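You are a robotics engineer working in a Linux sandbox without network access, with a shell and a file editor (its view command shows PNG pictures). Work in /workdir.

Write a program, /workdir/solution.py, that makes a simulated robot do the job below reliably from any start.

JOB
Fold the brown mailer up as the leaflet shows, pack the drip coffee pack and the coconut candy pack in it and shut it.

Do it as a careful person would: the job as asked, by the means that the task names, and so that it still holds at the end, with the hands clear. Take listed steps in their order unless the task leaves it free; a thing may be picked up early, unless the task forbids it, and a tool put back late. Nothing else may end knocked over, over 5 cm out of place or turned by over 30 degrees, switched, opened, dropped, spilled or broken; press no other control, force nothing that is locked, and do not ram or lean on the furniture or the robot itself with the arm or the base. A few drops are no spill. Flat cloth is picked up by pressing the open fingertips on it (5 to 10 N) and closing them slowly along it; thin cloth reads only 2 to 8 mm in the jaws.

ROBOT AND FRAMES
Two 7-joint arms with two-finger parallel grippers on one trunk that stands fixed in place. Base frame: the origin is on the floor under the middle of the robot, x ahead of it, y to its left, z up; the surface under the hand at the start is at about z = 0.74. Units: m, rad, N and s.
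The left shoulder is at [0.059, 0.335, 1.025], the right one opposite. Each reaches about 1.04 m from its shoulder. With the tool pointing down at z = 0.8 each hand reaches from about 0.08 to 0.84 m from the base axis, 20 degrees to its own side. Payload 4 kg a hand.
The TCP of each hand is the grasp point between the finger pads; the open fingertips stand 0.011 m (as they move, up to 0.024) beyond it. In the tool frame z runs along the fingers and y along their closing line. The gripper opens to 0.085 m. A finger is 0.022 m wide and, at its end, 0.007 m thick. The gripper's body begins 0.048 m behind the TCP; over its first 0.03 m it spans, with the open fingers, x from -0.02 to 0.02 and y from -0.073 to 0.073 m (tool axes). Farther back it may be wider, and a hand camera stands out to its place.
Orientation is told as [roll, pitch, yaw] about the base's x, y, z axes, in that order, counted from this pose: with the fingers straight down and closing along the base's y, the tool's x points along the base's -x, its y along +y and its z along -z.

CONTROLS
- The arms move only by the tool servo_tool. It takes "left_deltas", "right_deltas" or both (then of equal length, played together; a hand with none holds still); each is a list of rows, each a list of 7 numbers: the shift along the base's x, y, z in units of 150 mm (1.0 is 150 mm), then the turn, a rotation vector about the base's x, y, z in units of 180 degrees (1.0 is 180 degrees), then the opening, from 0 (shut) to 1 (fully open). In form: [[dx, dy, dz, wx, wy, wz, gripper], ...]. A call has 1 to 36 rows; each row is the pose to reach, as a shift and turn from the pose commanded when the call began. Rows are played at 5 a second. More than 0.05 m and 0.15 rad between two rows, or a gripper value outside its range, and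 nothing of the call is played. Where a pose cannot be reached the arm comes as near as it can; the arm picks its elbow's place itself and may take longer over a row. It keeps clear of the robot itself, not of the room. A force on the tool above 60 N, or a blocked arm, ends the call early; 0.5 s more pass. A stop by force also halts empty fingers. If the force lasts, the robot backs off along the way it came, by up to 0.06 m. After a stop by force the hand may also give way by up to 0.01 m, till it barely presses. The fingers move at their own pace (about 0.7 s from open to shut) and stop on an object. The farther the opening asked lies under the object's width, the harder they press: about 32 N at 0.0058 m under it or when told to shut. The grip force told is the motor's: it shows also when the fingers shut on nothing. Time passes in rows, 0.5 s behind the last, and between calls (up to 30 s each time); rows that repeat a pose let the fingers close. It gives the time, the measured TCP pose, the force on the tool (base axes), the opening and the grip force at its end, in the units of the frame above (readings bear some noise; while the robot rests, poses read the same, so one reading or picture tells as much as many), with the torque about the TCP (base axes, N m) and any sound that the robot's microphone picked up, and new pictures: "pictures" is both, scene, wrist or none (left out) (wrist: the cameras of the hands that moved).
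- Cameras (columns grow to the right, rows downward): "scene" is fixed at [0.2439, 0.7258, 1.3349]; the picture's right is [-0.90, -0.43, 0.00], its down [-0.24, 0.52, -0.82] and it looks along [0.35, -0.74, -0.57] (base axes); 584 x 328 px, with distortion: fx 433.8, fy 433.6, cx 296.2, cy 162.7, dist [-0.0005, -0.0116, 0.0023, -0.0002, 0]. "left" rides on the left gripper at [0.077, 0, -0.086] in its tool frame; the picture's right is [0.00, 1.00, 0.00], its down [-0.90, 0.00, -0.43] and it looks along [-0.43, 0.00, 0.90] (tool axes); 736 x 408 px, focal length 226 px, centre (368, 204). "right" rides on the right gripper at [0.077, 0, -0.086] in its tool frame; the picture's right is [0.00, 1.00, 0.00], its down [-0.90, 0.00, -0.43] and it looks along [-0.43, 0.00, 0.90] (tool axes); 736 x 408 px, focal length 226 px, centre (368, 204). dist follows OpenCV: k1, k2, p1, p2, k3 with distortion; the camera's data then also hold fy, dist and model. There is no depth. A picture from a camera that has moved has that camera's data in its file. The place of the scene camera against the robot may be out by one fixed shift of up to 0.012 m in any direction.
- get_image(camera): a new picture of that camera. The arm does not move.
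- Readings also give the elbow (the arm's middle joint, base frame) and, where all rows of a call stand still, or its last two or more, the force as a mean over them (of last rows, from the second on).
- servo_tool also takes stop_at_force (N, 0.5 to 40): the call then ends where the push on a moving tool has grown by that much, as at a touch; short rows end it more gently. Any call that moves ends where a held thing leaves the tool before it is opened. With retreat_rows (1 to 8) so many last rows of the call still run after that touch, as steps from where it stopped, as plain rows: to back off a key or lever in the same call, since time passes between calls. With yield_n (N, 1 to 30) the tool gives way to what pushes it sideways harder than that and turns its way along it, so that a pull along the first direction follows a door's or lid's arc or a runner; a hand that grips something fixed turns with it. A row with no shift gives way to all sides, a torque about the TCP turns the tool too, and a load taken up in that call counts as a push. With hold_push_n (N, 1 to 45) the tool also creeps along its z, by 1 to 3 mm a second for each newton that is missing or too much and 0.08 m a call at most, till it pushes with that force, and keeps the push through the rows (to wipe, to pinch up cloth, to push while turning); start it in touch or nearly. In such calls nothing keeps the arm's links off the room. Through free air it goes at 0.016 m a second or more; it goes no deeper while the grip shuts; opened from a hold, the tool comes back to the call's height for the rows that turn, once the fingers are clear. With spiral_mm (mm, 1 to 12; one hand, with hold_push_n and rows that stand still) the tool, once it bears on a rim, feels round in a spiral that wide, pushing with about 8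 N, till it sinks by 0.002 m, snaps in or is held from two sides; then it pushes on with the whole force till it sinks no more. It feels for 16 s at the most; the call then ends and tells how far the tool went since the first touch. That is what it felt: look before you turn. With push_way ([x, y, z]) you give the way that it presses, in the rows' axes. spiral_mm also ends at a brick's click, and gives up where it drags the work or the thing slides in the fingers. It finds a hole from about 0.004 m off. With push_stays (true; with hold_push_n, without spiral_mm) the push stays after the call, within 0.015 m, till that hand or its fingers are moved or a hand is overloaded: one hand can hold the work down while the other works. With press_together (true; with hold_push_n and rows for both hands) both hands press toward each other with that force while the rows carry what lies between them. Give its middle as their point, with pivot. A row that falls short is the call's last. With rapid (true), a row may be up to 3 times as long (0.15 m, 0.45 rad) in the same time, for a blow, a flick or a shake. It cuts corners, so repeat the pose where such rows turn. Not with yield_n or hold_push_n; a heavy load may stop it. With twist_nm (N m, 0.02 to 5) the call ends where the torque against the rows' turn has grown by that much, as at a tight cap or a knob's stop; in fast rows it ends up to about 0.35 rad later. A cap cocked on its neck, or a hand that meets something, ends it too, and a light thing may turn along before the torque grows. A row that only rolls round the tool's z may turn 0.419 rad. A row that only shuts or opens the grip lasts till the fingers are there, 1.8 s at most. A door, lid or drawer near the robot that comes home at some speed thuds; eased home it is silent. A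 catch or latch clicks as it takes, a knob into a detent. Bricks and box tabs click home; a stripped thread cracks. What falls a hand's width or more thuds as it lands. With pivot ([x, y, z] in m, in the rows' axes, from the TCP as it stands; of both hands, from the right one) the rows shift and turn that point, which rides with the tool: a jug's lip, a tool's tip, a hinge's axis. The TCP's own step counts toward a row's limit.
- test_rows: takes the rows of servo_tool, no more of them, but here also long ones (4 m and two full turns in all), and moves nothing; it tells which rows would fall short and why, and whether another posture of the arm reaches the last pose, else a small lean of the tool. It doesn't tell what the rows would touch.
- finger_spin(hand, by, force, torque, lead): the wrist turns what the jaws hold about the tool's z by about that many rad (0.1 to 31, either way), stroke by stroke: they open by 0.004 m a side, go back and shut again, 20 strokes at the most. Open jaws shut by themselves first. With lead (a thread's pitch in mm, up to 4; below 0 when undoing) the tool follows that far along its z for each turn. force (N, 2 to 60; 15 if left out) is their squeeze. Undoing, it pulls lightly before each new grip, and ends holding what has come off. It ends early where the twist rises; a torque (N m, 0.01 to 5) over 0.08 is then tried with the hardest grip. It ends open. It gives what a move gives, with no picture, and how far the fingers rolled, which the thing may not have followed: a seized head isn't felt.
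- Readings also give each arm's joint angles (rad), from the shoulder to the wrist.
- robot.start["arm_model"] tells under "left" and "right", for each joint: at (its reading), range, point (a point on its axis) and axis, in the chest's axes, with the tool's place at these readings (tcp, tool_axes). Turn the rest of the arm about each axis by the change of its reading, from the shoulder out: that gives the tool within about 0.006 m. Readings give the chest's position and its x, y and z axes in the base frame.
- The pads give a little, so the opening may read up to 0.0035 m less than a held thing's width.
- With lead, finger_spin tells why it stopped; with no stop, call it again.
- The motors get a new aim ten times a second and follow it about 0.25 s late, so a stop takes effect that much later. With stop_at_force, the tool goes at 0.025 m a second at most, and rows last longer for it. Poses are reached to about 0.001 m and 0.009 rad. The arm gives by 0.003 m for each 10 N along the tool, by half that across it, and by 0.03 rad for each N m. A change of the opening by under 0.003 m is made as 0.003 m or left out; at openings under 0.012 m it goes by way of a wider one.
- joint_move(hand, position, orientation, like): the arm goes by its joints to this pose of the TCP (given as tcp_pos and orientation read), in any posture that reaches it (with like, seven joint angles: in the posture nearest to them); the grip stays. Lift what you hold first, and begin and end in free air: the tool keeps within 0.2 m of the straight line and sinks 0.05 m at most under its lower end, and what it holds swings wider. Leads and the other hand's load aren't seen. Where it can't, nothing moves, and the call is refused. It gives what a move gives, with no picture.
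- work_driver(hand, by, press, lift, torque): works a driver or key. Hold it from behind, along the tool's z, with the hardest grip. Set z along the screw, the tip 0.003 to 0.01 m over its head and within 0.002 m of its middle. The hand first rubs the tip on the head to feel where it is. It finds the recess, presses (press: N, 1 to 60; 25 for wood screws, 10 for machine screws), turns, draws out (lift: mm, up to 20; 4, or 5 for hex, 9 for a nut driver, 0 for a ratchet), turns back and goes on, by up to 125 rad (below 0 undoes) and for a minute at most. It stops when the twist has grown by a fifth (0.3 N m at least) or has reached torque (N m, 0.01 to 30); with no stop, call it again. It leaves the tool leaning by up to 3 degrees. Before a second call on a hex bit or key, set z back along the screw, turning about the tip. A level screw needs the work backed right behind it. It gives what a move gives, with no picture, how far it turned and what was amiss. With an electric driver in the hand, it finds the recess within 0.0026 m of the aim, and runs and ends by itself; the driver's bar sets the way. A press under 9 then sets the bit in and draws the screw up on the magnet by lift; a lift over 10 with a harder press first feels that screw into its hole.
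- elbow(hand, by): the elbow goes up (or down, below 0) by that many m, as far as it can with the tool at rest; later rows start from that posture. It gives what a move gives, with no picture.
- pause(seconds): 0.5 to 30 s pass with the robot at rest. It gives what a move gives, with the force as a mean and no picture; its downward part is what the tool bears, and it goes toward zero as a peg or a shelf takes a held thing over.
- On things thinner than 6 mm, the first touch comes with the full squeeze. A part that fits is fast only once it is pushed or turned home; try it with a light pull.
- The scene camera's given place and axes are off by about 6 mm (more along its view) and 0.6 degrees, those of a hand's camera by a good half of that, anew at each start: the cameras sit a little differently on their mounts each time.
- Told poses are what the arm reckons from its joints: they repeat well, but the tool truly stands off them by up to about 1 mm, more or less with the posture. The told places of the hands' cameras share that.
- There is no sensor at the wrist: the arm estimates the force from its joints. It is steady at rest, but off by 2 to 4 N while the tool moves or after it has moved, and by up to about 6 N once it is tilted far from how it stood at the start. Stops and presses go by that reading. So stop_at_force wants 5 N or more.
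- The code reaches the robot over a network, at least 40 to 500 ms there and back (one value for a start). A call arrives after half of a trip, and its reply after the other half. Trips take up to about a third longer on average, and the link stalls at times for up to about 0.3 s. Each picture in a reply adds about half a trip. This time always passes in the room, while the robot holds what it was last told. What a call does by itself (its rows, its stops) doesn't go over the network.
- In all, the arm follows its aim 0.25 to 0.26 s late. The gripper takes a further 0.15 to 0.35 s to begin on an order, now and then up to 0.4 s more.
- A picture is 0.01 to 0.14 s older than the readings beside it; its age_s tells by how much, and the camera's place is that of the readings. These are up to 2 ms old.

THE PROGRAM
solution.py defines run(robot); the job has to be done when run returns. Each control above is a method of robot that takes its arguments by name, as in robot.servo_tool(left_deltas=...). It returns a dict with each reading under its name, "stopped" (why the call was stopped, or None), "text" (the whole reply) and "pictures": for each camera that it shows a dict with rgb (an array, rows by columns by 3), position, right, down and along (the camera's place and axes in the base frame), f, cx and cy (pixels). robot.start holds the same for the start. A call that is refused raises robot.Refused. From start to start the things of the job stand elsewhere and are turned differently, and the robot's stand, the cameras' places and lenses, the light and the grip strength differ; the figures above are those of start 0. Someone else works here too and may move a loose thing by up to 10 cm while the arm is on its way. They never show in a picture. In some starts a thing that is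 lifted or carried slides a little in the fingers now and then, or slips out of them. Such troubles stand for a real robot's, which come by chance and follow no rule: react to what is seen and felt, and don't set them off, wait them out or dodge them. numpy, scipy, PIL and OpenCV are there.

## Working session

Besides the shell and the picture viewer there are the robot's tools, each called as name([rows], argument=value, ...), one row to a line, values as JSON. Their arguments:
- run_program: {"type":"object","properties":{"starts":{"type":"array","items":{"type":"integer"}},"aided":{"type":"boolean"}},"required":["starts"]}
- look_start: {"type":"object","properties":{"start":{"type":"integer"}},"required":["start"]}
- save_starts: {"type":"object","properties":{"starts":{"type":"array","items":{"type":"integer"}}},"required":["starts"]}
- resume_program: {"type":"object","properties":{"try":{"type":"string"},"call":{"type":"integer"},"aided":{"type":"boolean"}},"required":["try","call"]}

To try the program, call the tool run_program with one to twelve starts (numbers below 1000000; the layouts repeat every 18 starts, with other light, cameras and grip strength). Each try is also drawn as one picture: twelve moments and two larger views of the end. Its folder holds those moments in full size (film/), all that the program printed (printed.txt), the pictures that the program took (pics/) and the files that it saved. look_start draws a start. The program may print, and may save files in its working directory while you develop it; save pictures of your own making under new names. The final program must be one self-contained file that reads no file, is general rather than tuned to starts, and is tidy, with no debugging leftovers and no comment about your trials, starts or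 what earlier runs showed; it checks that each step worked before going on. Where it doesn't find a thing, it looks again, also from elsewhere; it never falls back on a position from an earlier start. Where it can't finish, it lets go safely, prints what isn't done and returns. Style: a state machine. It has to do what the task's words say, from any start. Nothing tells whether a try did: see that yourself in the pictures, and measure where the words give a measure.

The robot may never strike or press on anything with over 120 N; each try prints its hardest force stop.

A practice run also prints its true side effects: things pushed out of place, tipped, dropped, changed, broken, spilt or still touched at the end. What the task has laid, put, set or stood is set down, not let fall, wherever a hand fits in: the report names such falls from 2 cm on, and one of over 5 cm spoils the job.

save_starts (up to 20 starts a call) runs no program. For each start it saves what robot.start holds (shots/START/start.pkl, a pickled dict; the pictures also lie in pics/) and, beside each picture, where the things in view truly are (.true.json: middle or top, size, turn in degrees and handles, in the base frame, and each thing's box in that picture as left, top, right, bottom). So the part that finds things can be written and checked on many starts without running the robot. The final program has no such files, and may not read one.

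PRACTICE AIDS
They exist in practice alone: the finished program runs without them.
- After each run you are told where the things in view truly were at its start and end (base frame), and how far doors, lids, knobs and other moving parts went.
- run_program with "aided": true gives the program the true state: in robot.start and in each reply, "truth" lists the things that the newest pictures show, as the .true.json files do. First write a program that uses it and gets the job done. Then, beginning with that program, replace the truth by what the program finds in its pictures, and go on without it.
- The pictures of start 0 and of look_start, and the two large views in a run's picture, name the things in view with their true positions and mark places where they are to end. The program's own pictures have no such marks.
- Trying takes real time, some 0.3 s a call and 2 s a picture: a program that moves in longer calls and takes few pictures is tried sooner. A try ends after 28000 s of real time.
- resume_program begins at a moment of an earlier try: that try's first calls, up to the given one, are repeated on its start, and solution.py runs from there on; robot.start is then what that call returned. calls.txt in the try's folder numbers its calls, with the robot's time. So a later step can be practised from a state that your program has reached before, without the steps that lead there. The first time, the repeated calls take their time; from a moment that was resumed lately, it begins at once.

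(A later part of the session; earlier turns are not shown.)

```bash
cd /workdir && cat src/a_motion.py src/b_model.py
```

```text
"""Folds the brown mailer, packs the drip coffee and the coconut candy in it and shuts it.

Lengths are in metres and angles in degrees. The parts, in order: moving the arms, models of the
mailer and the packs, finding them with the hands' cameras, the handling steps, and the state machine.
"""
from collections import Counter

import numpy as np
import cv2
from scipy.spatial.transform import Rotation

DEG = np.pi / 180
EX, EY, UP = np.eye(3)
TOOL_DOWN = np.diag([-1.0, 1.0, -1.0])
NOSE = 0.024          # shut fingertips beyond the TCP
STROKE = 0.085        # widest opening
PAD_WIDTH = 0.022
PAD_THICK = 0.007
TABLE = 0.74          # height of the table's top


class Trouble(Exception):
    """A step did not come off."""


def vec(*a):
    return np.array(a, float)


def unit(v):
    return v / np.linalg.norm(v)


def turn(axis, degrees):
    return Rotation.from_rotvec(np.asarray(axis, float) * degrees * DEG).as_matrix()


def wrap(degrees):
    return (degrees + 180) % 360 - 180


def sin(degrees):
    return np.sin(degrees * DEG)


def cos(degrees):
    return np.cos(degrees * DEG)


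def tool_axes(lean, yaw):
    """Tool axes for a wrist that leans toward lean[:2] (degrees) and a roll of yaw."""
    return turn([-lean[1], lean[0], 0], 1) @ turn(UP, yaw) @ TOOL_DOWN


def lean_and_yaw(axes):
    back = -axes[:, 2]
    flat = np.hypot(back[0], back[1])
    lean = back[:2] * np.arctan2(flat, back[2]) / DEG / max(flat, 1e-9)
    rest = turn([-lean[1], lean[0], 0], -1) @ axes @ TOOL_DOWN
    return lean, np.arctan2(rest[1, 0], rest[0, 0]) / DEG


def tip_reach(opening):
    """How far the fingertips stand beyond the TCP at this opening."""
    return np.sqrt(0.0575 ** 2 - (opening / 2 - 0.0056) ** 2) - 0.033


def tip_corners(opening, fingers=(-1, 1)):
    """Corners of the fingertips in the tool frame, from the nose."""
    outline = ((0, 0), (PAD_THICK, 0), (0.013, -0.006))
    return np.array([[x * PAD_WIDTH / 2, finger * (opening / 2 + y), tip_reach(opening) - NOSE + z]
                     for x in (-1, 1) for finger in fingers for y, z in outline])


class Pose:
    """Where the nose (the middle of the shut fingertips) is, the tool's axes and the opening."""

    def __init__(self, nose, axes, opening):
        self.nose, self.axes, self.opening = np.array(nose, float), axes, opening

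    @property
    def tcp(self):
        return self.nose - NOSE * self.axes[:, 2]

    def moved(self, shift):
        return Pose(self.nose + shift, self.axes, self.opening)

    def opened(self, opening):
        return Pose(self.nose, self.axes, opening)


def facing(camera, lean=(0, 0, 0)):
    """Tool axes with the camera on that side and the wrist leaning that way (degrees)."""
    return tool_axes(lean, np.arctan2(-camera[1], -camera[0]) / DEG)


def touching(point, way, axes, opening, fingers=(-1, 1)):
    """Pose in which the fingertips, coming along way, just touch point."""
    corners = tip_corners(opening, fingers) @ axes.T
    reach = corners @ way
    share = np.exp((reach - reach.max()) / 0.0015)
    contact = share @ corners / share.sum()
    return Pose(point - contact - way * (reach.max() - contact @ way), axes, opening)


class Hand:
    """One arm: its commanded pose, and the cutting of ways into rows."""

    def __init__(self, name, reading):
        self.name = name
        self.side = 1 if name == "left" else -1
        self.shoulder = vec(0.059, 0.335 * self.side, 0)
        self.carries = None
        self.read(reading)
        self.pose = self.measured
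        rough = self.side * (2.6 - self.joints[6]) / DEG
        self.yaw = rough + wrap(lean_and_yaw(self.pose.axes)[1] - rough)

    def read(self, reading):
        get = lambda key: np.array(reading[f"{self.name}_{key}"], float)
        axes = Rotation.from_euler("xyz", get("orientation")).as_matrix() @ TOOL_DOWN
        self.measured = Pose(get("tcp_pos") + NOSE * axes[:, 2], axes, min(float(get("opening")), STROKE))
        self.force, self.squeeze, self.joints = get("wrist_force"), get("grasp_force"), get("joint angles")

    def yaw_of(self, axes):
        """The roll, counted so that the last joint never has to pass its end."""
        return self.side * ((self.side * lean_and_yaw(axes)[1] + 40) % 360 - 40)

    def wrung(self, axes):
        """How far these axes roll the last joint from the middle of its range."""
        return abs(self.yaw_of(axes) - 180 * self.side)

    def homeward(self, point):
        """The level step from point to under the shoulder."""
        return (self.shoulder - point) * (1, 1, 0)

    def adopt(self, share=1.0):
        """Take the measured pose for the commanded one."""
        old, new = self.pose, self.measured
        twist = Rotation.from_matrix(new.axes @ old.axes.T).as_rotvec()
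        self.pose = Pose(old.nose + share * (new.nose - old.nose), turn(twist, share / DEG) @ old.axes, old.opening)
        self.yaw += wrap(lean_and_yaw(self.pose.axes)[1] - self.yaw)

    def rows(self, goals, step=0.035, spin=7.5):
        """Poses, one a row, that lead through the goals."""
        rows, pose, yaw = [], self.pose, self.yaw
        for goal in goals:
            lean0, lean1 = lean_and_yaw(pose.axes)[0], lean_and_yaw(goal.axes)[0]
            same = np.allclose(goal.axes, pose.axes, atol=0.02)
            yaw1 = yaw + wrap(lean_and_yaw(goal.axes)[1] - yaw) if same else self.yaw_of(goal.axes)
            between = lambda t: tool_axes(lean0 + t * (lean1 - lean0), yaw + t * (yaw1 - yaw))
            swing = 100 / DEG * max(Rotation.from_matrix(between(t + 0.01) @ between(t).T).magnitude() for t in (0, 0.5, 0.99))
            count = int(np.ceil(max(np.linalg.norm(goal.nose - pose.nose) / step, swing / spin, 1) - 1e-6))
            for t in np.arange(1, count + 1) / count:
                rows.append(Pose(pose.nose + t * (goal.nose - pose.nose), between(t), goal.opening))
            pose, yaw = goal, yaw1
        return rows

    def deltas(self, rows):
        start = self.pose
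        return [[*map(float, (row.tcp - start.tcp) / 0.15),
                 *map(float, Rotation.from_matrix(row.axes @ start.axes.T).as_rotvec() / np.pi),
                 float(np.clip(row.opening / STROKE, 0, 1))] for row in rows]

    def gaps(self, rows):
        """How far the hand truly is from each row."""
        here = self.measured
        return np.array([np.linalg.norm(row.nose - here.nose) + 0.1 * np.linalg.norm(row.axes - here.axes)
                         for row in rows])

    def advance(self, rows):
        for row in rows:
            self.yaw += wrap(lean_and_yaw(row.axes)[1] - self.yaw)
        self.pose = rows[-1]


class Arms:
    """Both arms. All motion goes through here."""

    def __init__(self, robot):
        self.robot = robot
        self.heard = ""
        self.hands = self.left, self.right = Hand("left", robot.start), Hand("right", robot.start)

    def on(self, side):
        return self.left if side > 0 else self.right

    def other(self, hand):
        return self.on(-hand.side)

    def call(self, control, **arguments):
        try:
            reply = getattr(self.robot, control)(**arguments)
        except self.robot.Refused as refusal:
            raise Trouble(str(refusal))
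        self.heard += reply.get("heard") or ""
        return reply

    def act(self, control, **arguments):
        reply = self.call(control, **arguments)
        for hand in self.hands:
            hand.read(reply)
        return reply

    def play(self, plan, loaded=False, **options):
        """Play rows for one or both hands. True if a touch that was asked for ended them.

        Later rows count from where a hand truly stands, unless it is loaded: then it only gives under its push.
        """
        length = max(map(len, plan.values()))
        plan = {hand: rows + rows[-1:] * (length - len(rows)) for hand, rows in plan.items()}
        first = 0
        while first < length:
            count = int(np.ceil((length - first) / np.ceil((length - first) / 36)))
            part = {hand: rows[first:first + count] for hand, rows in plan.items()}
            reply = self.act("servo_tool", **{f"{hand.name}_deltas": hand.deltas(rows) for hand, rows in part.items()}, **options)
            short = any(hand.gaps(rows)[-1] > 0.02 for hand, rows in part.items())
            stopped = reply["stopped"] or next((key for key in reply if "out of reach" in key and short), "")
            if stopped:
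                count = 1 + np.argmin(sum(hand.gaps(rows) for hand, rows in part.items()))
            for hand, rows in part.items():
                hand.advance(rows[:count])
                if stopped or "hold_push_n" in options:
                    hand.adopt()
                elif not loaded:
                    hand.adopt(1.0 if np.linalg.norm(hand.measured.nose - hand.pose.nose) > 0.0015 else 0.4)
            first += count
            if "as was asked" in stopped:
                return True
            if "left the tool" in stopped:
                # Card that both fingers merely touched counts as held, so parting from it is no loss.
                for hand in plan:
                    if hand.carries:
                        pack, hand.carries = hand.carries, None
                        raise Trouble(f"the {pack.name} slipped out of the fingers")
            elif stopped:
                raise Trouble(stopped)
        return False

    def go(self, hand, *goals, step=0.035, spin=7.5, **options):
        return self.play({hand: hand.rows(goals, step, spin)}, **options)

    def go_both(self, ways, step=0.035, **options):
        return self.play({hand: hand.rows(goals, step) for hand, goals in ways.items()}, **options)

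    def stay(self, seconds):
        self.act("pause", seconds=seconds)

    def creep(self, hand, *goals):
        """Go slowly where nothing should be in the way, and stop if something is."""
        if self.go(hand, *goals, step=0.005, stop_at_force=8):
            raise Trouble(f"the {hand.name} hand met something on its way")

    def feel(self, hand, way, distance, force=5):
        """Move along way until the hand touches something."""
        return self.go(hand, hand.pose.moved(way * distance), step=0.0015, stop_at_force=force)

    def back_off(self):
        """Set down what is carried, let go and draw both hands clear; the one that pins the mailer goes last."""
        for hand in sorted(self.hands, key=lambda hand: hand.force[2]):
            hand.adopt()
            if hand.carries:
                self.feel(hand, -UP, hand.pose.nose[2] - TABLE)
                hand.carries = None
            free = hand.pose.opened(min(hand.measured.opening + 0.01, STROKE))
            if free.nose[2] < TABLE + 0.24:
                back = free.moved(-0.1 * free.axes[:, 2])
                home = hand.homeward(back.nose)
                high = back.moved(UP * (TABLE + 0.28 - back.nose[2]) + unit(home) * max(np.linalg.norm(home) - 0.54, 0))
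                self.go(hand, free, free, free, back, high, step=0.015)


CARD = 0.003          # thickness of the card
SIDES = {1: "left", -1: "right"}


class Frame:
    """A place on the table. For the mailer: the middle of its floor, u toward the lid, v to the left of u."""

    def __init__(self, x, y, heading):
        self.origin, self.heading = vec(x, y, TABLE), heading
        self.u, self.v = vec(cos(heading), sin(heading), 0), vec(-sin(heading), cos(heading), 0)

    def at(self, u, v, w=0.0):
        return self.origin + u * self.u + v * self.v + w * UP

    def place(self, points):
        return self.origin + points @ np.array([self.u, self.v, UP])


def dotted(corners, pitch):
    """Points all round a polygon."""
    corners = np.array(corners, float)
    runs = []
    for start, end in zip(corners, np.roll(corners, -1, axis=0)):
        count = int(np.ceil(np.linalg.norm(end - start) / pitch))
        runs.append(start + np.outer(np.arange(count) / count, end - start))
    return np.vstack(runs)


def mailer_panels():
    """The cut of the blank. For each panel: its parent, the way out over its hinge, how far out that is, its corners."""
    across = lambda half: half + [(u, -v) for u, v in half[::-1]]
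    along = lambda half: half + [(-u, v) for u, v in half[::-1]]
    panels = {
        "floor": (None, EX, 0, across([(-0.0615, 0.098), (0.0615, 0.098)])),
        "front wall": ("floor", -EX, 0.0615, across([(-0.0615, 0.095), (-0.1245, 0.095), (-0.1245, 0.011), (-0.115, 0.005)])),
        "back wall": ("floor", EX, 0.0615, across([(0.0615, 0.095), (0.1245, 0.095)])),
        "lid": ("back wall", EX, 0.1245, across([(0.1245, 0.087), (0.244, 0.087)])),
        "tuck": ("lid", EX, 0.244, across([(0.244, 0.084), (0.285, 0.084), (0.2956, 0.0796), (0.3, 0.069)]))}
    ear = [(0.066, 0.095), (0.066, 0.15), (0.069, 0.153), (0.107, 0.153), (0.12, 0.13), (0.1225, 0.095)]
    wing = [(0.128, 0.087), (0.131, 0.102), (0.14, 0.116), (0.155, 0.129), (0.178, 0.142), (0.219, 0.142), (0.238, 0.087)]
    inner = [(0.0585, 0.168), (0.056, 0.2305), (0.044, 0.2305), (0.042, 0.233), (0.021, 0.233), (0.019, 0.2305)]
    for side, name in SIDES.items():
        for part, parent, hinge, corners in (
                ("outer wall", "floor", 0.098, along([(0.063, 0.098), (0.063, 0.161)])),
                ("wall top", f"{name} outer wall", 0.161, along([(0.0585, 0.161), (0.0585, 0.168)])),
                ("inner wall", f"{name} wall top", 0.168, along(inner)),
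                ("front ear", "front wall", 0.095, [(-u, v) for u, v in ear]),
                ("back ear", "back wall", 0.095, ear),
                ("wing", "lid", 0.087, wing)):
            panels[f"{name} {part}"] = (parent, side * EY, hinge, [(u, side * v) for u, v in corners])
    return panels


class Thing:
    """Something on the table, made of flat faces. Its state holds its place and the angles of its hinges."""

    def __init__(self, name, colour, faces):
        self.name, self.colour = name, colour
        self.state = {"x": 0.0, "y": 0.0, "heading": 0.0}
        ends = np.cumsum([len(face) for face in faces.values()])
        self.dots = np.vstack(list(faces.values()))
        self.faces = {key: np.arange(end - len(face), end) for (key, face), end in zip(faces.items(), ends)}
        self.next = np.concatenate([np.roll(face, -1) for face in self.faces.values()])
        self.last = np.concatenate([np.roll(face, 1) for face in self.faces.values()])

    @property
    def frame(self):
        return Frame(self.state["x"], self.state["y"], self.state["heading"])

    def move_to(self, frame):
        self.state.update(x=frame.origin[0], y=frame.origin[1], heading=frame.heading)

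    def outline(self):
        """The dots round all faces, and for each the step from the middle of the sheet to its surface."""
        return self.frame.place(self.dots), np.zeros_like(self.dots)


class Pack(Thing):
    """One of the two packs; its u runs along its length."""

    grain = 0.007

    def __init__(self, name, colour, length, width, height):
        ring = vec((1, 1), (-1, 1), (-1, -1), (1, -1)) * (length / 2, width / 2)
        faces = {"top": dotted([(*corner, height) for corner in ring], 0.004)}
        for index, (one, other) in enumerate(zip(ring, np.roll(ring, 1, axis=0))):
            faces[index] = dotted([(*one, 0), (*other, 0), (*other, height), (*one, height)], 0.004)
        super().__init__(name, colour, faces)
        self.length, self.width, self.height = length, width, height


class Mailer(Thing):
    """The mailer at any stage of folding. A hinge's angle is 0 where it lies flat."""

    grain = 0.012
    height = CARD

    def __init__(self):
        self.panels = mailer_panels()
        faces = {name: dotted([(u, v, CARD / 2) for u, v in panel[3]], 0.006) for name, panel in self.panels.items()}
        super().__init__("brown mailer", "card", faces)
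        self.state.update(dict.fromkeys(self.panels, 0.0))
        self.loose = list(self.panels)[1:]

    def lock(self, side):
        """With its tabs in, a side wall stands fast and holds the front and the back square."""
        fast = {"front wall": 88, "back wall": 88}
        fast.update({f"{SIDES[side]} {part}": angle for part, angle in (
            ("outer wall", 90), ("wall top", 81), ("inner wall", 99), ("front ear", 90), ("back ear", 90))})
        self.state.update(fast)
        self.loose = [hinge for hinge in self.loose if hinge not in fast]

    def outline(self):
        frame = self.frame
        placed = {None: (np.column_stack([frame.u, frame.v, UP]), frame.origin)}
        dots, skin = np.empty_like(self.dots), np.empty_like(self.dots)
        for name, (parent, way, distance, _) in self.panels.items():
            hinge = way * distance + UP * CARD / 2
            base, origin = placed[parent]
            axes = base @ turn((way[1], -way[0], 0), self.state[name])
            placed[name] = axes, origin + (base - axes) @ hinge
            dots[self.faces[name]] = self.dots[self.faces[name]] @ axes.T + placed[name][1]
            skin[self.faces[name]] = axes[:, 2] * CARD / 2
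        return dots, skin
```

```bash
cd /workdir && cat src/b_vision.py src/c_clear.py
```

```text
PLACE = {"x": 0.02, "y": 0.02, "heading": 6}      # how far a fit may expect to shift a thing
MOUNT = vec(0.003, 0.003, 0.003, 0.3, 0.3, 0.3)   # how far a hand's camera may sit off its told place and axes
CELL = 0.006
GRID = np.stack(np.meshgrid(np.arange(0.2, 1.1, CELL), np.arange(-0.66, 0.66, CELL), [TABLE], indexing="ij"), -1)[:, :, 0]


def ramp(values, low, high):
    return np.clip((values - low) / (high - low), 0, 1)


class View:
    """One picture: its camera, and its pixels sorted by how their colour differs from the table's."""

    def __init__(self, picture, mount):
        self.picture, self.mount = picture, mount
        rgb = cv2.GaussianBlur(np.asarray(picture["rgb"], np.float32), (0, 0), 0.9)
        red, green, blue = np.log(rgb + 4).transpose(2, 0, 1)
        greenish = (green > red + 0.04) & (green > blue) & (green > 4.2)
        if greenish.sum() < 1500:
            greenish = green > 0
        red, blue, light = (band - np.median(band[greenish]) for band in (red - green, blue - green, green))
        lit = ramp(light, -1.7, -1.3)
        table = ramp(np.abs(red), 0.26, 0.08) * ramp(blue, -0.3, -0.2) * ramp(blue, 0.16, 0.1) * ramp(light, -1.1, -0.8)
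        reddish = ramp(red + blue, 0.3, 0.42) * ramp(red, 0.3, 0.38)
        card = ramp(red, 0.2, 0.3) * ramp(red - blue, 0.3, 0.42) * (1 - reddish) * lit
        filled = lambda mask: cv2.morphologyEx(mask, cv2.MORPH_CLOSE, np.ones((9, 9), np.uint8))
        self.masks = {"table": table, "floor": reddish * lit, "card": card,
                      "brown": ramp(red, 0.2, 0.3) * filled(ramp(light, -0.15, -0.4) * ramp(red, 0.2, 0.3)),
                      "green": filled(ramp(red, -0.08, -0.18) * ramp(blue, 0.15, 0.05))}

    def camera(self):
        """The camera's place and its axes as rows, set right by what is known of its mount."""
        axes = np.array([self.picture[key] for key in ("right", "down", "along")], float)
        return self.picture["position"] + self.mount[:3] @ axes, turn(self.mount[3:], 1) @ axes

    def project(self, points):
        position, axes = self.camera()
        local = (points - position) @ axes.T
        plane = local[..., :2] / np.maximum(local[..., 2:], 0.01)
        return self.picture["f"] * plane + (self.picture["cx"] - 0.5, self.picture["cy"] - 0.5)

    @staticmethod
    def read(mask, pixels):
        """The mask's values at these pixels; nothing outside the picture."""
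        grid = np.clip(pixels, -9, 9999).astype(np.float32).reshape(len(pixels), -1, 2)
        return cv2.remap(mask, grid, None, cv2.INTER_LINEAR).reshape(pixels.shape[:-1])

    def contrast(self, thing):
        """Masks of the thing's colour and of what may lie behind it."""
        own, table = self.masks[thing.colour], self.masks["table"]
        return own, np.minimum(table + self.masks["floor"], 1) if thing.colour == "card" else table * (1 - own)

    def silhouette(self, thing):
        """The dots on the thing's silhouette: their numbers, their side of the sheet, their places and the way out in the picture."""
        dots, skin = thing.outline()
        pixels = self.project(dots)
        drawn = np.clip(pixels - np.maximum(pixels.min(axis=0), -400) + 8, -3000, 3000)
        cover = np.zeros(np.clip(drawn.max(axis=0)[::-1] + 8, 1, 1400).astype(int), np.float32)
        for face in thing.faces.values():
            cv2.fillPoly(cover, [np.round(drawn[face] * 8).astype(np.int32)], 1.0, shift=3)
        run = pixels[thing.next] - pixels[thing.last]
        out = run[:, ::-1] * (1, -1) / np.maximum(np.linalg.norm(run, axis=1, keepdims=True), 1e-6)
        step = self.read(cover, drawn[:, None] + out[:, None] * vec(-5, -2.5, 2.5, 5)[:, None]) @ (1, 1, -1, -1)
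        chosen = np.flatnonzero(np.abs(step) > 1.7)
        out = out[chosen] * np.sign(step[chosen, None])
        side = np.sign(np.sum((self.project(dots[chosen] + skin[chosen]) - pixels[chosen]) * out, axis=1))[:, None]
        return chosen, side, dots[chosen] + side * skin[chosen], out

    def votes(self, thing, margin, shifts=np.zeros((1, 3)), every=1):
        """For each shift of the thing: how many dots of its silhouette lie within margin of an edge, and how many plainly don't."""
        _, _, dots, out = self.silhouette(thing)
        if not len(dots):
            return np.zeros((2, len(shifts)))
        dots, out = dots[::every], out[::every] @ self.camera()[1][:2] * margin
        own, behind = self.contrast(thing)
        inner, outer = (self.project(dots + way * out + shifts[:, None]) for way in (-1, 1))
        agree = self.read(own, inner) * self.read(behind, outer)
        differ = np.maximum(self.read(behind, inner), self.read(own, outer))
        return np.array([agree.sum(1), differ.sum(1)])

    def overlap(self, thing):
        """The pixels of its own colour that the thing would cover, less those of the background."""
        dots, skin = thing.outline()
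        own, behind = self.contrast(thing)
        cover = np.zeros(own.shape, np.uint8)
        for surface in (dots - skin, dots + skin):
            pixels = np.round(np.clip(self.project(surface), -3000, 3000) * 8).astype(np.int32)
            for face in thing.faces.values():
                cv2.fillPoly(cover, [pixels[face]], 1, shift=3)
        return own[cover > 0].sum() - behind[cover > 0].sum()

    def edges(self, thing, reach):
        """The silhouette's dots that have an edge within reach (pixels), and where along their way out it lies."""
        chosen, side, dots, out = self.silhouette(thing)
        if not len(dots):
            return chosen, side, out, np.zeros(0)
        pixels = self.project(dots)
        line = pixels[:, None] + out[:, None] * np.arange(-reach - 4, reach + 5)[:, None]
        own, behind = (np.lib.stride_tricks.sliding_window_view(self.read(mask, line), 9, axis=1) for mask in self.contrast(thing))
        clean = own[..., :2].mean(2) * behind[..., 6:].mean(2)
        offset = 3.5 - behind[..., 1:8].sum(2)
        best = np.argmax(clean - 0.3 * np.abs(offset) - 0.01 * np.abs(np.arange(-reach, reach + 1)), axis=1)
        pick = np.arange(len(dots)), best
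        good = (clean[pick] > 0.6) & (np.abs(offset[pick]) < 1)
        return chosen[good], side[good], out[good], (np.sum(pixels * out, axis=1) + best - reach + offset[pick])[good]


def search(thing, views, area, headings):
    """Put the thing at the place in area (a mask on GRID) and at the heading that suit the pictures best."""
    stride = round(thing.grain / CELL)
    spots = GRID[::stride, ::stride]
    coloured = sum(view.read(view.masks[thing.colour], view.project(spots + UP * thing.height)) for view in views) > 0.7
    coloured = cv2.morphologyEx(coloured.astype(np.uint8), cv2.MORPH_CLOSE, np.ones((9, 9), np.uint8)) > 0
    spots = spots[coloured & area[::stride, ::stride]]
    if not len(spots):
        return
    thing.move_to(Frame(*np.median(spots, axis=0)[:2], 0))
    shifts, scores = spots - thing.frame.origin, []
    for heading in headings:
        thing.state["heading"] = heading
        scores.append(vec(1, -1) @ sum(view.votes(thing, thing.grain, shifts, every=4) for view in views))
    turned, spot = np.unravel_index(np.argmax(scores), np.shape(scores))
    thing.move_to(Frame(*spots[spot, :2], headings[turned]))


def around(point, radius):
    return np.linalg.norm(GRID[..., :2] - point[:2], axis=2) < radius


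def footprint(thing, frames):
    """The cells of GRID that the thing covers in any of these places."""
    cells = np.zeros(GRID.shape[:2], np.uint8)
    for frame in frames:
        dots = np.round((frame.place(thing.dots) - GRID[0, 0])[:, 1::-1] / CELL).astype(np.int32)
        for face in thing.faces.values():
            cv2.fillPoly(cells, [dots[face]], 1)
    return cells > 0


def overlap(thing, views, **changes):
    """How well the thing would fill its colour in the pictures with these changes to its state."""
    state = dict(thing.state)
    thing.state.update(changes)
    score = sum(view.overlap(thing) for view in views)
    thing.state.update(state)
    return score


def scan(thing, views, hinge):
    """Set a hinge to another angle if that suits the pictures plainly better. True if it did."""
    believed = thing.state[hinge]
    scores = {angle: overlap(thing, views, **{hinge: angle}) - 150 - abs(angle - believed) for angle in range(-30, 121, 5)}
    scores[believed] = overlap(thing, views)
    thing.state[hinge] = max(scores, key=scores.get)
    return thing.state[hinge] != believed


def unmoved(thing, views):
    """Whether the thing fills its colour in the pictures better where it is believed to be than a little way off."""
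    rivals = [overlap(thing, views, **{key: thing.state[key] + way * step})
              for key, step in (("x", 0.02), ("y", 0.02), ("heading", 10)) for way in (1, -1)]
    return overlap(thing, views) > max(*rivals, 0)


def fit(thing, views, leeway, mounts=()):
    """Lay the thing's silhouette on the edges in the pictures, changing what leeway names and the cameras' mounts."""
    start = vec(*(thing.state[key] for key in leeway))
    scale = np.concatenate([list(leeway.values()), *[MOUNT] * len(mounts)])

    def take(change):
        values = change * scale
        thing.state.update(zip(leeway, start + values[:len(start)]))
        for mount, value in zip(mounts, values[len(start):].reshape(-1, 6)):
            mount[:] = value

    def misses(change):
        take(change)
        dots, skin = thing.outline()
        return np.concatenate([np.sum(view.project(dots[chosen] + side * skin[chosen]) * out, axis=1) - edge
                               for view, (chosen, side, out, edge) in zip(views, marks)])

    change = np.zeros(len(scale))
    for reach in (12, 8, 5, 3, 3):
        take(change)
        marks = [view.edges(thing, reach) for view in views]
        miss = misses(change)
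        slope = np.column_stack([misses(change + 0.01 * one) - miss for one in np.eye(len(scale))]) / 0.01
        step = np.zeros(len(scale))
        for _ in range(6):
            weight = 1 / (1 + ((miss + slope @ step) / (reach / 4)) ** 2)
            firmness = slope.T @ (weight[:, None] * slope) + np.eye(len(scale))
            step = -np.linalg.solve(firmness, slope.T @ (weight * miss) + change)
        change += step
    take(change)


def agreement(thing, views):
    """How many dots of the thing's silhouette the pictures bear out, and how many they go against."""
    return sum(view.votes(thing, 0.007) for view in views)[:, 0]


def borne_out(thing, views):
    agree, differ = agreement(thing, views)
    return agree > 60 and differ < 0.35 * agree


class Table:
    """What the pictures tell of the table: its near edge, and how far it is clear before the leaflet begins."""

    def __init__(self, views):
        seen = lambda key: np.max([view.read(view.masks[key], view.project(GRID)) for view in views], axis=0) > 0.6
        x, middle = GRID[:, 0, 0], np.abs(GRID[0, :, 1]) < 0.4
        self.edge = x[np.argmax(seen("table")[:, middle].mean(axis=1) > 0.25)]
        self.top = GRID[..., 0] > self.edge
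        known = (seen("table") | seen("card") | seen("brown") | seen("green")) & self.top
        self.clear = cv2.morphologyEx(known.astype(np.uint8), cv2.MORPH_CLOSE, np.ones((3, 3), np.uint8))
        blocked = ((self.clear[:, middle] == 0).sum(axis=1) > 3) & (x > self.edge + 0.3)
        self.far = x[np.argmax(blocked)] if blocked.any() else x[-1]


class Sight:
    """What the hands' cameras have found: the table, the mailer and the packs."""

    SHIFTS = (vec(0, 0, 0), vec(0.07, 0, 0.04), vec(-0.07, 0, 0.06))

    def __init__(self, arms):
        self.arms, self.hands = arms, arms.hands
        self.mounts = {hand: np.zeros(6) for hand in self.hands}
        self.mailer = Mailer()
        self.packs = [Pack("drip coffee pack", "brown", 0.115, 0.052, 0.019),
                      Pack("coconut candy pack", "green", 0.1, 0.05, 0.018)]
        self.table = None

    def take(self, *hands):
        return [View(self.arms.call("get_image", camera=hand.name)["pictures"][hand.name], self.mounts[hand]) for hand in hands]

    def look_in(self, middle):
        """Pictures of middle from high on both sides."""
        self.arms.go_both({hand: [Pose(middle + 0.19 * hand.side * EY + 0.29 * UP, facing(hand.side * EY, 25 * hand.side * EY), 0)]
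                           for hand in self.hands})
        return self.take(*self.hands)

    def look_round(self, shift):
        """Pictures of the whole table: first outward, then inward."""
        middle = vec(0.56, 0, TABLE) + shift
        self.arms.go_both({hand: [Pose(middle + 0.25 * hand.side * EY + 0.3 * UP, facing(-hand.side * EY), 0)] for hand in self.hands})
        return self.take(*self.hands) + self.look_in(middle)

    def survey(self):
        """Find everything while the blank lies flat, and learn from it how the cameras sit on the hands."""
        views = self.take(*self.hands)
        for shift in self.SHIFTS:
            views += self.look_round(shift)
            self.table = Table(views)
            search(self.mailer, views[-4:], self.table.top, range(0, 360, 6))
            fit(self.mailer, views, PLACE, list(self.mounts.values()))
            if all(borne_out(self.mailer, pair) for pair in (views[-4:-2], views[-2:])) and all(
                    self.spot_pack(pack, views[-4:], self.table.top) for pack in self.packs):
                return
            views = []
        raise Trouble("the mailer and the packs weren't all found")

    def spot_pack(self, pack, views, area):
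        search(pack, views, area, range(0, 180, 12))
        fit(pack, views, PLACE)
        return borne_out(pack, views)

    def find_pack(self, pack):
        for shift in self.SHIFTS:
            if self.spot_pack(pack, self.look_round(shift), self.table.top):
                return
        raise Trouble(f"the {pack.name} is nowhere to be seen")

    def find_mailer(self, expected=None):
        """Find the mailer again. expected holds the hinges that are in doubt, with the angles that they should have."""
        mailer, expected = self.mailer, expected or {}
        believed = {**mailer.state, **expected}
        for shift, radius in zip(self.SHIFTS, (0.14, 0.25, 0.4)):
            mailer.state.update(believed)
            dots, _ = mailer.outline()
            views = self.look_in((dots.min(axis=0) + dots.max(axis=0)) / 2 * (1, 1, 0) + TABLE * UP + shift)
            for _ in range(3):
                search(mailer, views, around(vec(believed["x"], believed["y"]), radius), believed["heading"] + np.arange(-42, 43, 6))
                fit(mailer, views, PLACE)
                if not any([scan(mailer, views, hinge) for hinge in expected]):
                    break
            fit(mailer, views, {**PLACE, **{hinge: 4 for hinge in mailer.loose if mailer.state[hinge]}})
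            if borne_out(mailer, views) and unmoved(mailer, views):
                return views
        mailer.state.update(believed)
        raise Trouble("the mailer isn't to be seen in the shape it should have")

    def confirm(self, *hands):
        """A last look before a hand touches the mailer, which may have been moved meanwhile."""
        if not unmoved(self.mailer, self.take(*hands)):
            raise Trouble("the mailer is no longer where it was")


CARRY = 0.027         # height at which a pack is carried over the table: just clear of the other


def drag_path(mailer, table, start, goal):
    """The blank's way in one drag toward goal: it turns no farther than the wrists can follow, and keeps off the leaflet."""
    swing = np.clip(1.25 * wrap(goal.heading - start.heading), -66, 66)     # the fingertips slip a little
    path = [start]
    for share in np.linspace(0, 1, 13):
        heading = start.heading + share * swing
        middle = start.at(0.06, 0) + share * (goal.at(0.06, 0) - start.at(0.06, 0))
        x, y, _ = middle - 0.06 * Frame(0, 0, heading).u
        too_far = Frame(x, y, heading).place(mailer.dots)[:, 0].max() - table.far + 0.025
        path.append(Frame(x - max(too_far, 0), y, heading))
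    return path


def drag_blank(arms, sight, goal):
    """Slide and turn the flat blank toward goal, with a fingertip of each hand on it."""
    mailer, table = sight.mailer, sight.table
    path = drag_path(mailer, table, mailer.frame, goal)
    spots = [(u, side * v) for side in SIDES for u, v in ((0, 0.05), (0.093, 0.05), (-0.093, 0.05), (0.185, 0.04), (0, 0.13), (0, 0.2))]
    tracks = [np.array([frame.at(*spot) for frame in path]) for spot in spots]

    def ease(pair):
        left, right = pair
        spans = [np.linalg.norm(hand.homeward(track), axis=1).max() for hand, track in zip(sight.hands, pair)]
        x = np.concatenate(pair)[:, 0]
        return min(np.linalg.norm(left[0] - right[0]) - 0.2, (left - right)[:, 1].min() - 0.08,
                   x.min() - table.edge - 0.02, table.far - 0.07 - x.max(), 0.69 - max(spans))

    pair = max(((left, right) for left in tracks for right in tracks), key=ease)
    ways = {hand: [Pose(point + CARD * UP, turn(UP, frame.heading - (path[0].heading + path[-1].heading) / 2) @ facing(hand.side * EY), 0)
                   for point, frame in zip(track, path)] for hand, track in zip(sight.hands, pair)}
    raised = lambda index, height: {hand: [way[index].moved(height * UP)] for hand, way in ways.items()}
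    arms.go_both(raised(0, 0.08))
    sight.confirm(*sight.hands)
    arms.go_both(raised(0, 0.025))
    if arms.go_both(raised(0, 0.004), step=0.005, stop_at_force=8):
        raise Trouble("something lies where the blank should be")
    arms.go_both(raised(0, -0.011), step=0.003, loaded=True)
    arms.go_both({hand: [pose.moved(-0.011 * UP) for pose in way] for hand, way in ways.items()}, step=0.01, loaded=True)
    arms.go_both(raised(-1, 0.02), step=0.008)
    arms.go_both(raised(-1, 0.1))
    mailer.move_to(path[-1])


def over_pack(hand, pack, frame, opening):
    """The pose that takes a pack lying at frame across its width, the fingertips just clear of the table."""
    home = hand.homeward(frame.origin)
    lean = unit(home) * np.clip((np.linalg.norm(home) - 0.685) * 170, 0, 20)
    axes = min((facing(way * frame.u, lean) for way in (1, -1)), key=hand.wrung)
    lowest = (tip_corners(pack.width) @ axes.T)[:, 2].min()
    nose = frame.at(0, 0, pack.height / 2) + axes[:, 2] * (pack.height / 2 - 0.004 + lowest) / -axes[2, 2]
    return Pose(nose, axes, opening)


def high_over(hand, pose):
    """A pose well above this one and drawn in toward the shoulder."""
    return pose.moved(0.15 * UP + 0.08 * unit(hand.homeward(pose.nose)))


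def pick_up(arms, sight, pack):
    """Take a pack from the table, after a close look. Returns the hand."""
    hand = arms.on(pack.state["y"])
    for _ in range(4):
        grip = over_pack(hand, pack, pack.frame, pack.width + 0.028)
        hover, seen = grip.moved(-0.1 * grip.axes[:, 2]), pack.frame
        arms.go(hand, high_over(hand, hover), hover)
        if not sight.spot_pack(pack, sight.take(hand), around(seen.origin, 0.16)):
            arms.go(hand, high_over(hand, hover))
            sight.find_pack(pack)
            hand = arms.on(pack.state["y"])
        elif np.linalg.norm(pack.frame.origin - seen.origin) < 0.02:
            break
    else:
        raise Trouble(f"the {pack.name} doesn't stay where it is seen")
    grip = over_pack(hand, pack, pack.frame, grip.opening)
    arms.go(hand, grip.moved(0.035 * UP))
    arms.creep(hand, grip)
    arms.go(hand, *[grip.opened(pack.width - 0.005)] * 6, loaded=True)
    check_grip(hand, pack)
    return hand


def check_grip(hand, pack):
    hand.carries = pack if hand.squeeze > 5 and hand.measured.opening < pack.width + 0.004 else None
    if not hand.carries:
        raise Trouble(f"the {pack.name} isn't between the fingers")


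def put_down(arms, hand, lift):
    """Lower the pack till it rests, open the fingers and draw them up. Returns the height at which it came to rest."""
    pack = hand.carries
    check_grip(hand, pack)
    if not arms.feel(hand, -UP, 0.035):
        raise Trouble(f"nothing to set the {pack.name} on")
    hand.carries = None
    height = hand.measured.nose[2] - TABLE
    free = hand.pose.opened(pack.width + 0.006)
    arms.go(hand, *[free] * 4, free.moved(lift * UP), step=0.012)
    return height


def place_for(pack, hand, table, busy):
    """The nearest place where the pack is out of the way, or None if it is so already."""
    reach = np.arange(-12, 13) * CELL
    offsets = np.stack(np.meshgrid(reach, reach, [0], indexing="ij"), -1)[:, :, 0]
    shape = (np.abs(offsets @ pack.frame.u) < pack.length / 2) & (np.abs(offsets @ pack.frame.v) < pack.width / 2)
    gap = lambda free: cv2.erode(cv2.distanceTransform(free.astype(np.uint8), cv2.DIST_L2, 5), shape.astype(np.uint8)) * CELL
    distance, clearance = np.linalg.norm(GRID - pack.frame.origin, axis=2), gap(~busy)
    here = np.argmin(distance)
    if clearance.flat[here] > 0.012:
        return None
    span = np.linalg.norm(hand.homeward(GRID), axis=2)
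    fits = (clearance > 0.028) & (gap(table.clear) > 0.04) & (span < max(span.flat[here], 0.705))
    if not fits.any():
        raise Trouble(f"there is no room for the {pack.name}")
    return GRID[fits][np.argmin(distance[fits])]


def shift_pack(arms, sight, pack, place):
    """Move a pack to another place on the table, barely lifted."""
    hand = pick_up(arms, sight, pack)
    start, goal = hand.pose, Frame(*place[:2], pack.state["heading"])
    end = Pose(start.nose + goal.origin - pack.frame.origin, start.axes, start.opening)
    arms.go(hand, start.moved(CARRY * UP), end.moved(CARRY * UP), end.moved(0.012 * UP), step=0.015)
    put_down(arms, hand, 0.04)
    arms.go(hand, high_over(hand, hand.pose))
    pack.move_to(goal)


def pack_in(arms, sight, pack, base):
    """Lay a pack in the middle of the box, on whatever reaches up to base."""
    hand = pick_up(arms, sight, pack)
    box = sight.mailer.frame
    side = side_of(hand, box)
    grip, axes = hand.pose, facing(side * box.v)
    held = lambda u, v, w: Pose(box.at(u, v * side, w + 0.005), axes, grip.opening)
    arms.go(hand, grip.moved(CARRY * UP), held(-0.03, 0.21, CARRY - 0.004), step=0.02)
    sight.confirm(arms.other(hand))
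    check_grip(hand, pack)
    arms.go(hand, held(-0.01, 0.19, 0.08), held(-0.005, 0.02, 0.08), held(0, 0, 0.075), step=0.025)
    arms.creep(hand, held(0, 0, base + 0.012))
    height = put_down(arms, hand, 0.06)
    arms.go(hand, Pose(box.at(-0.015, 0, 0.13), axes, hand.pose.opening))
    sight.confirm(hand)
    arms.go(hand, aside(box, side, axes, hand.pose.opening))
    if height > base + 0.009:
        raise Trouble(f"the {pack.name} didn't go all the way down")
```

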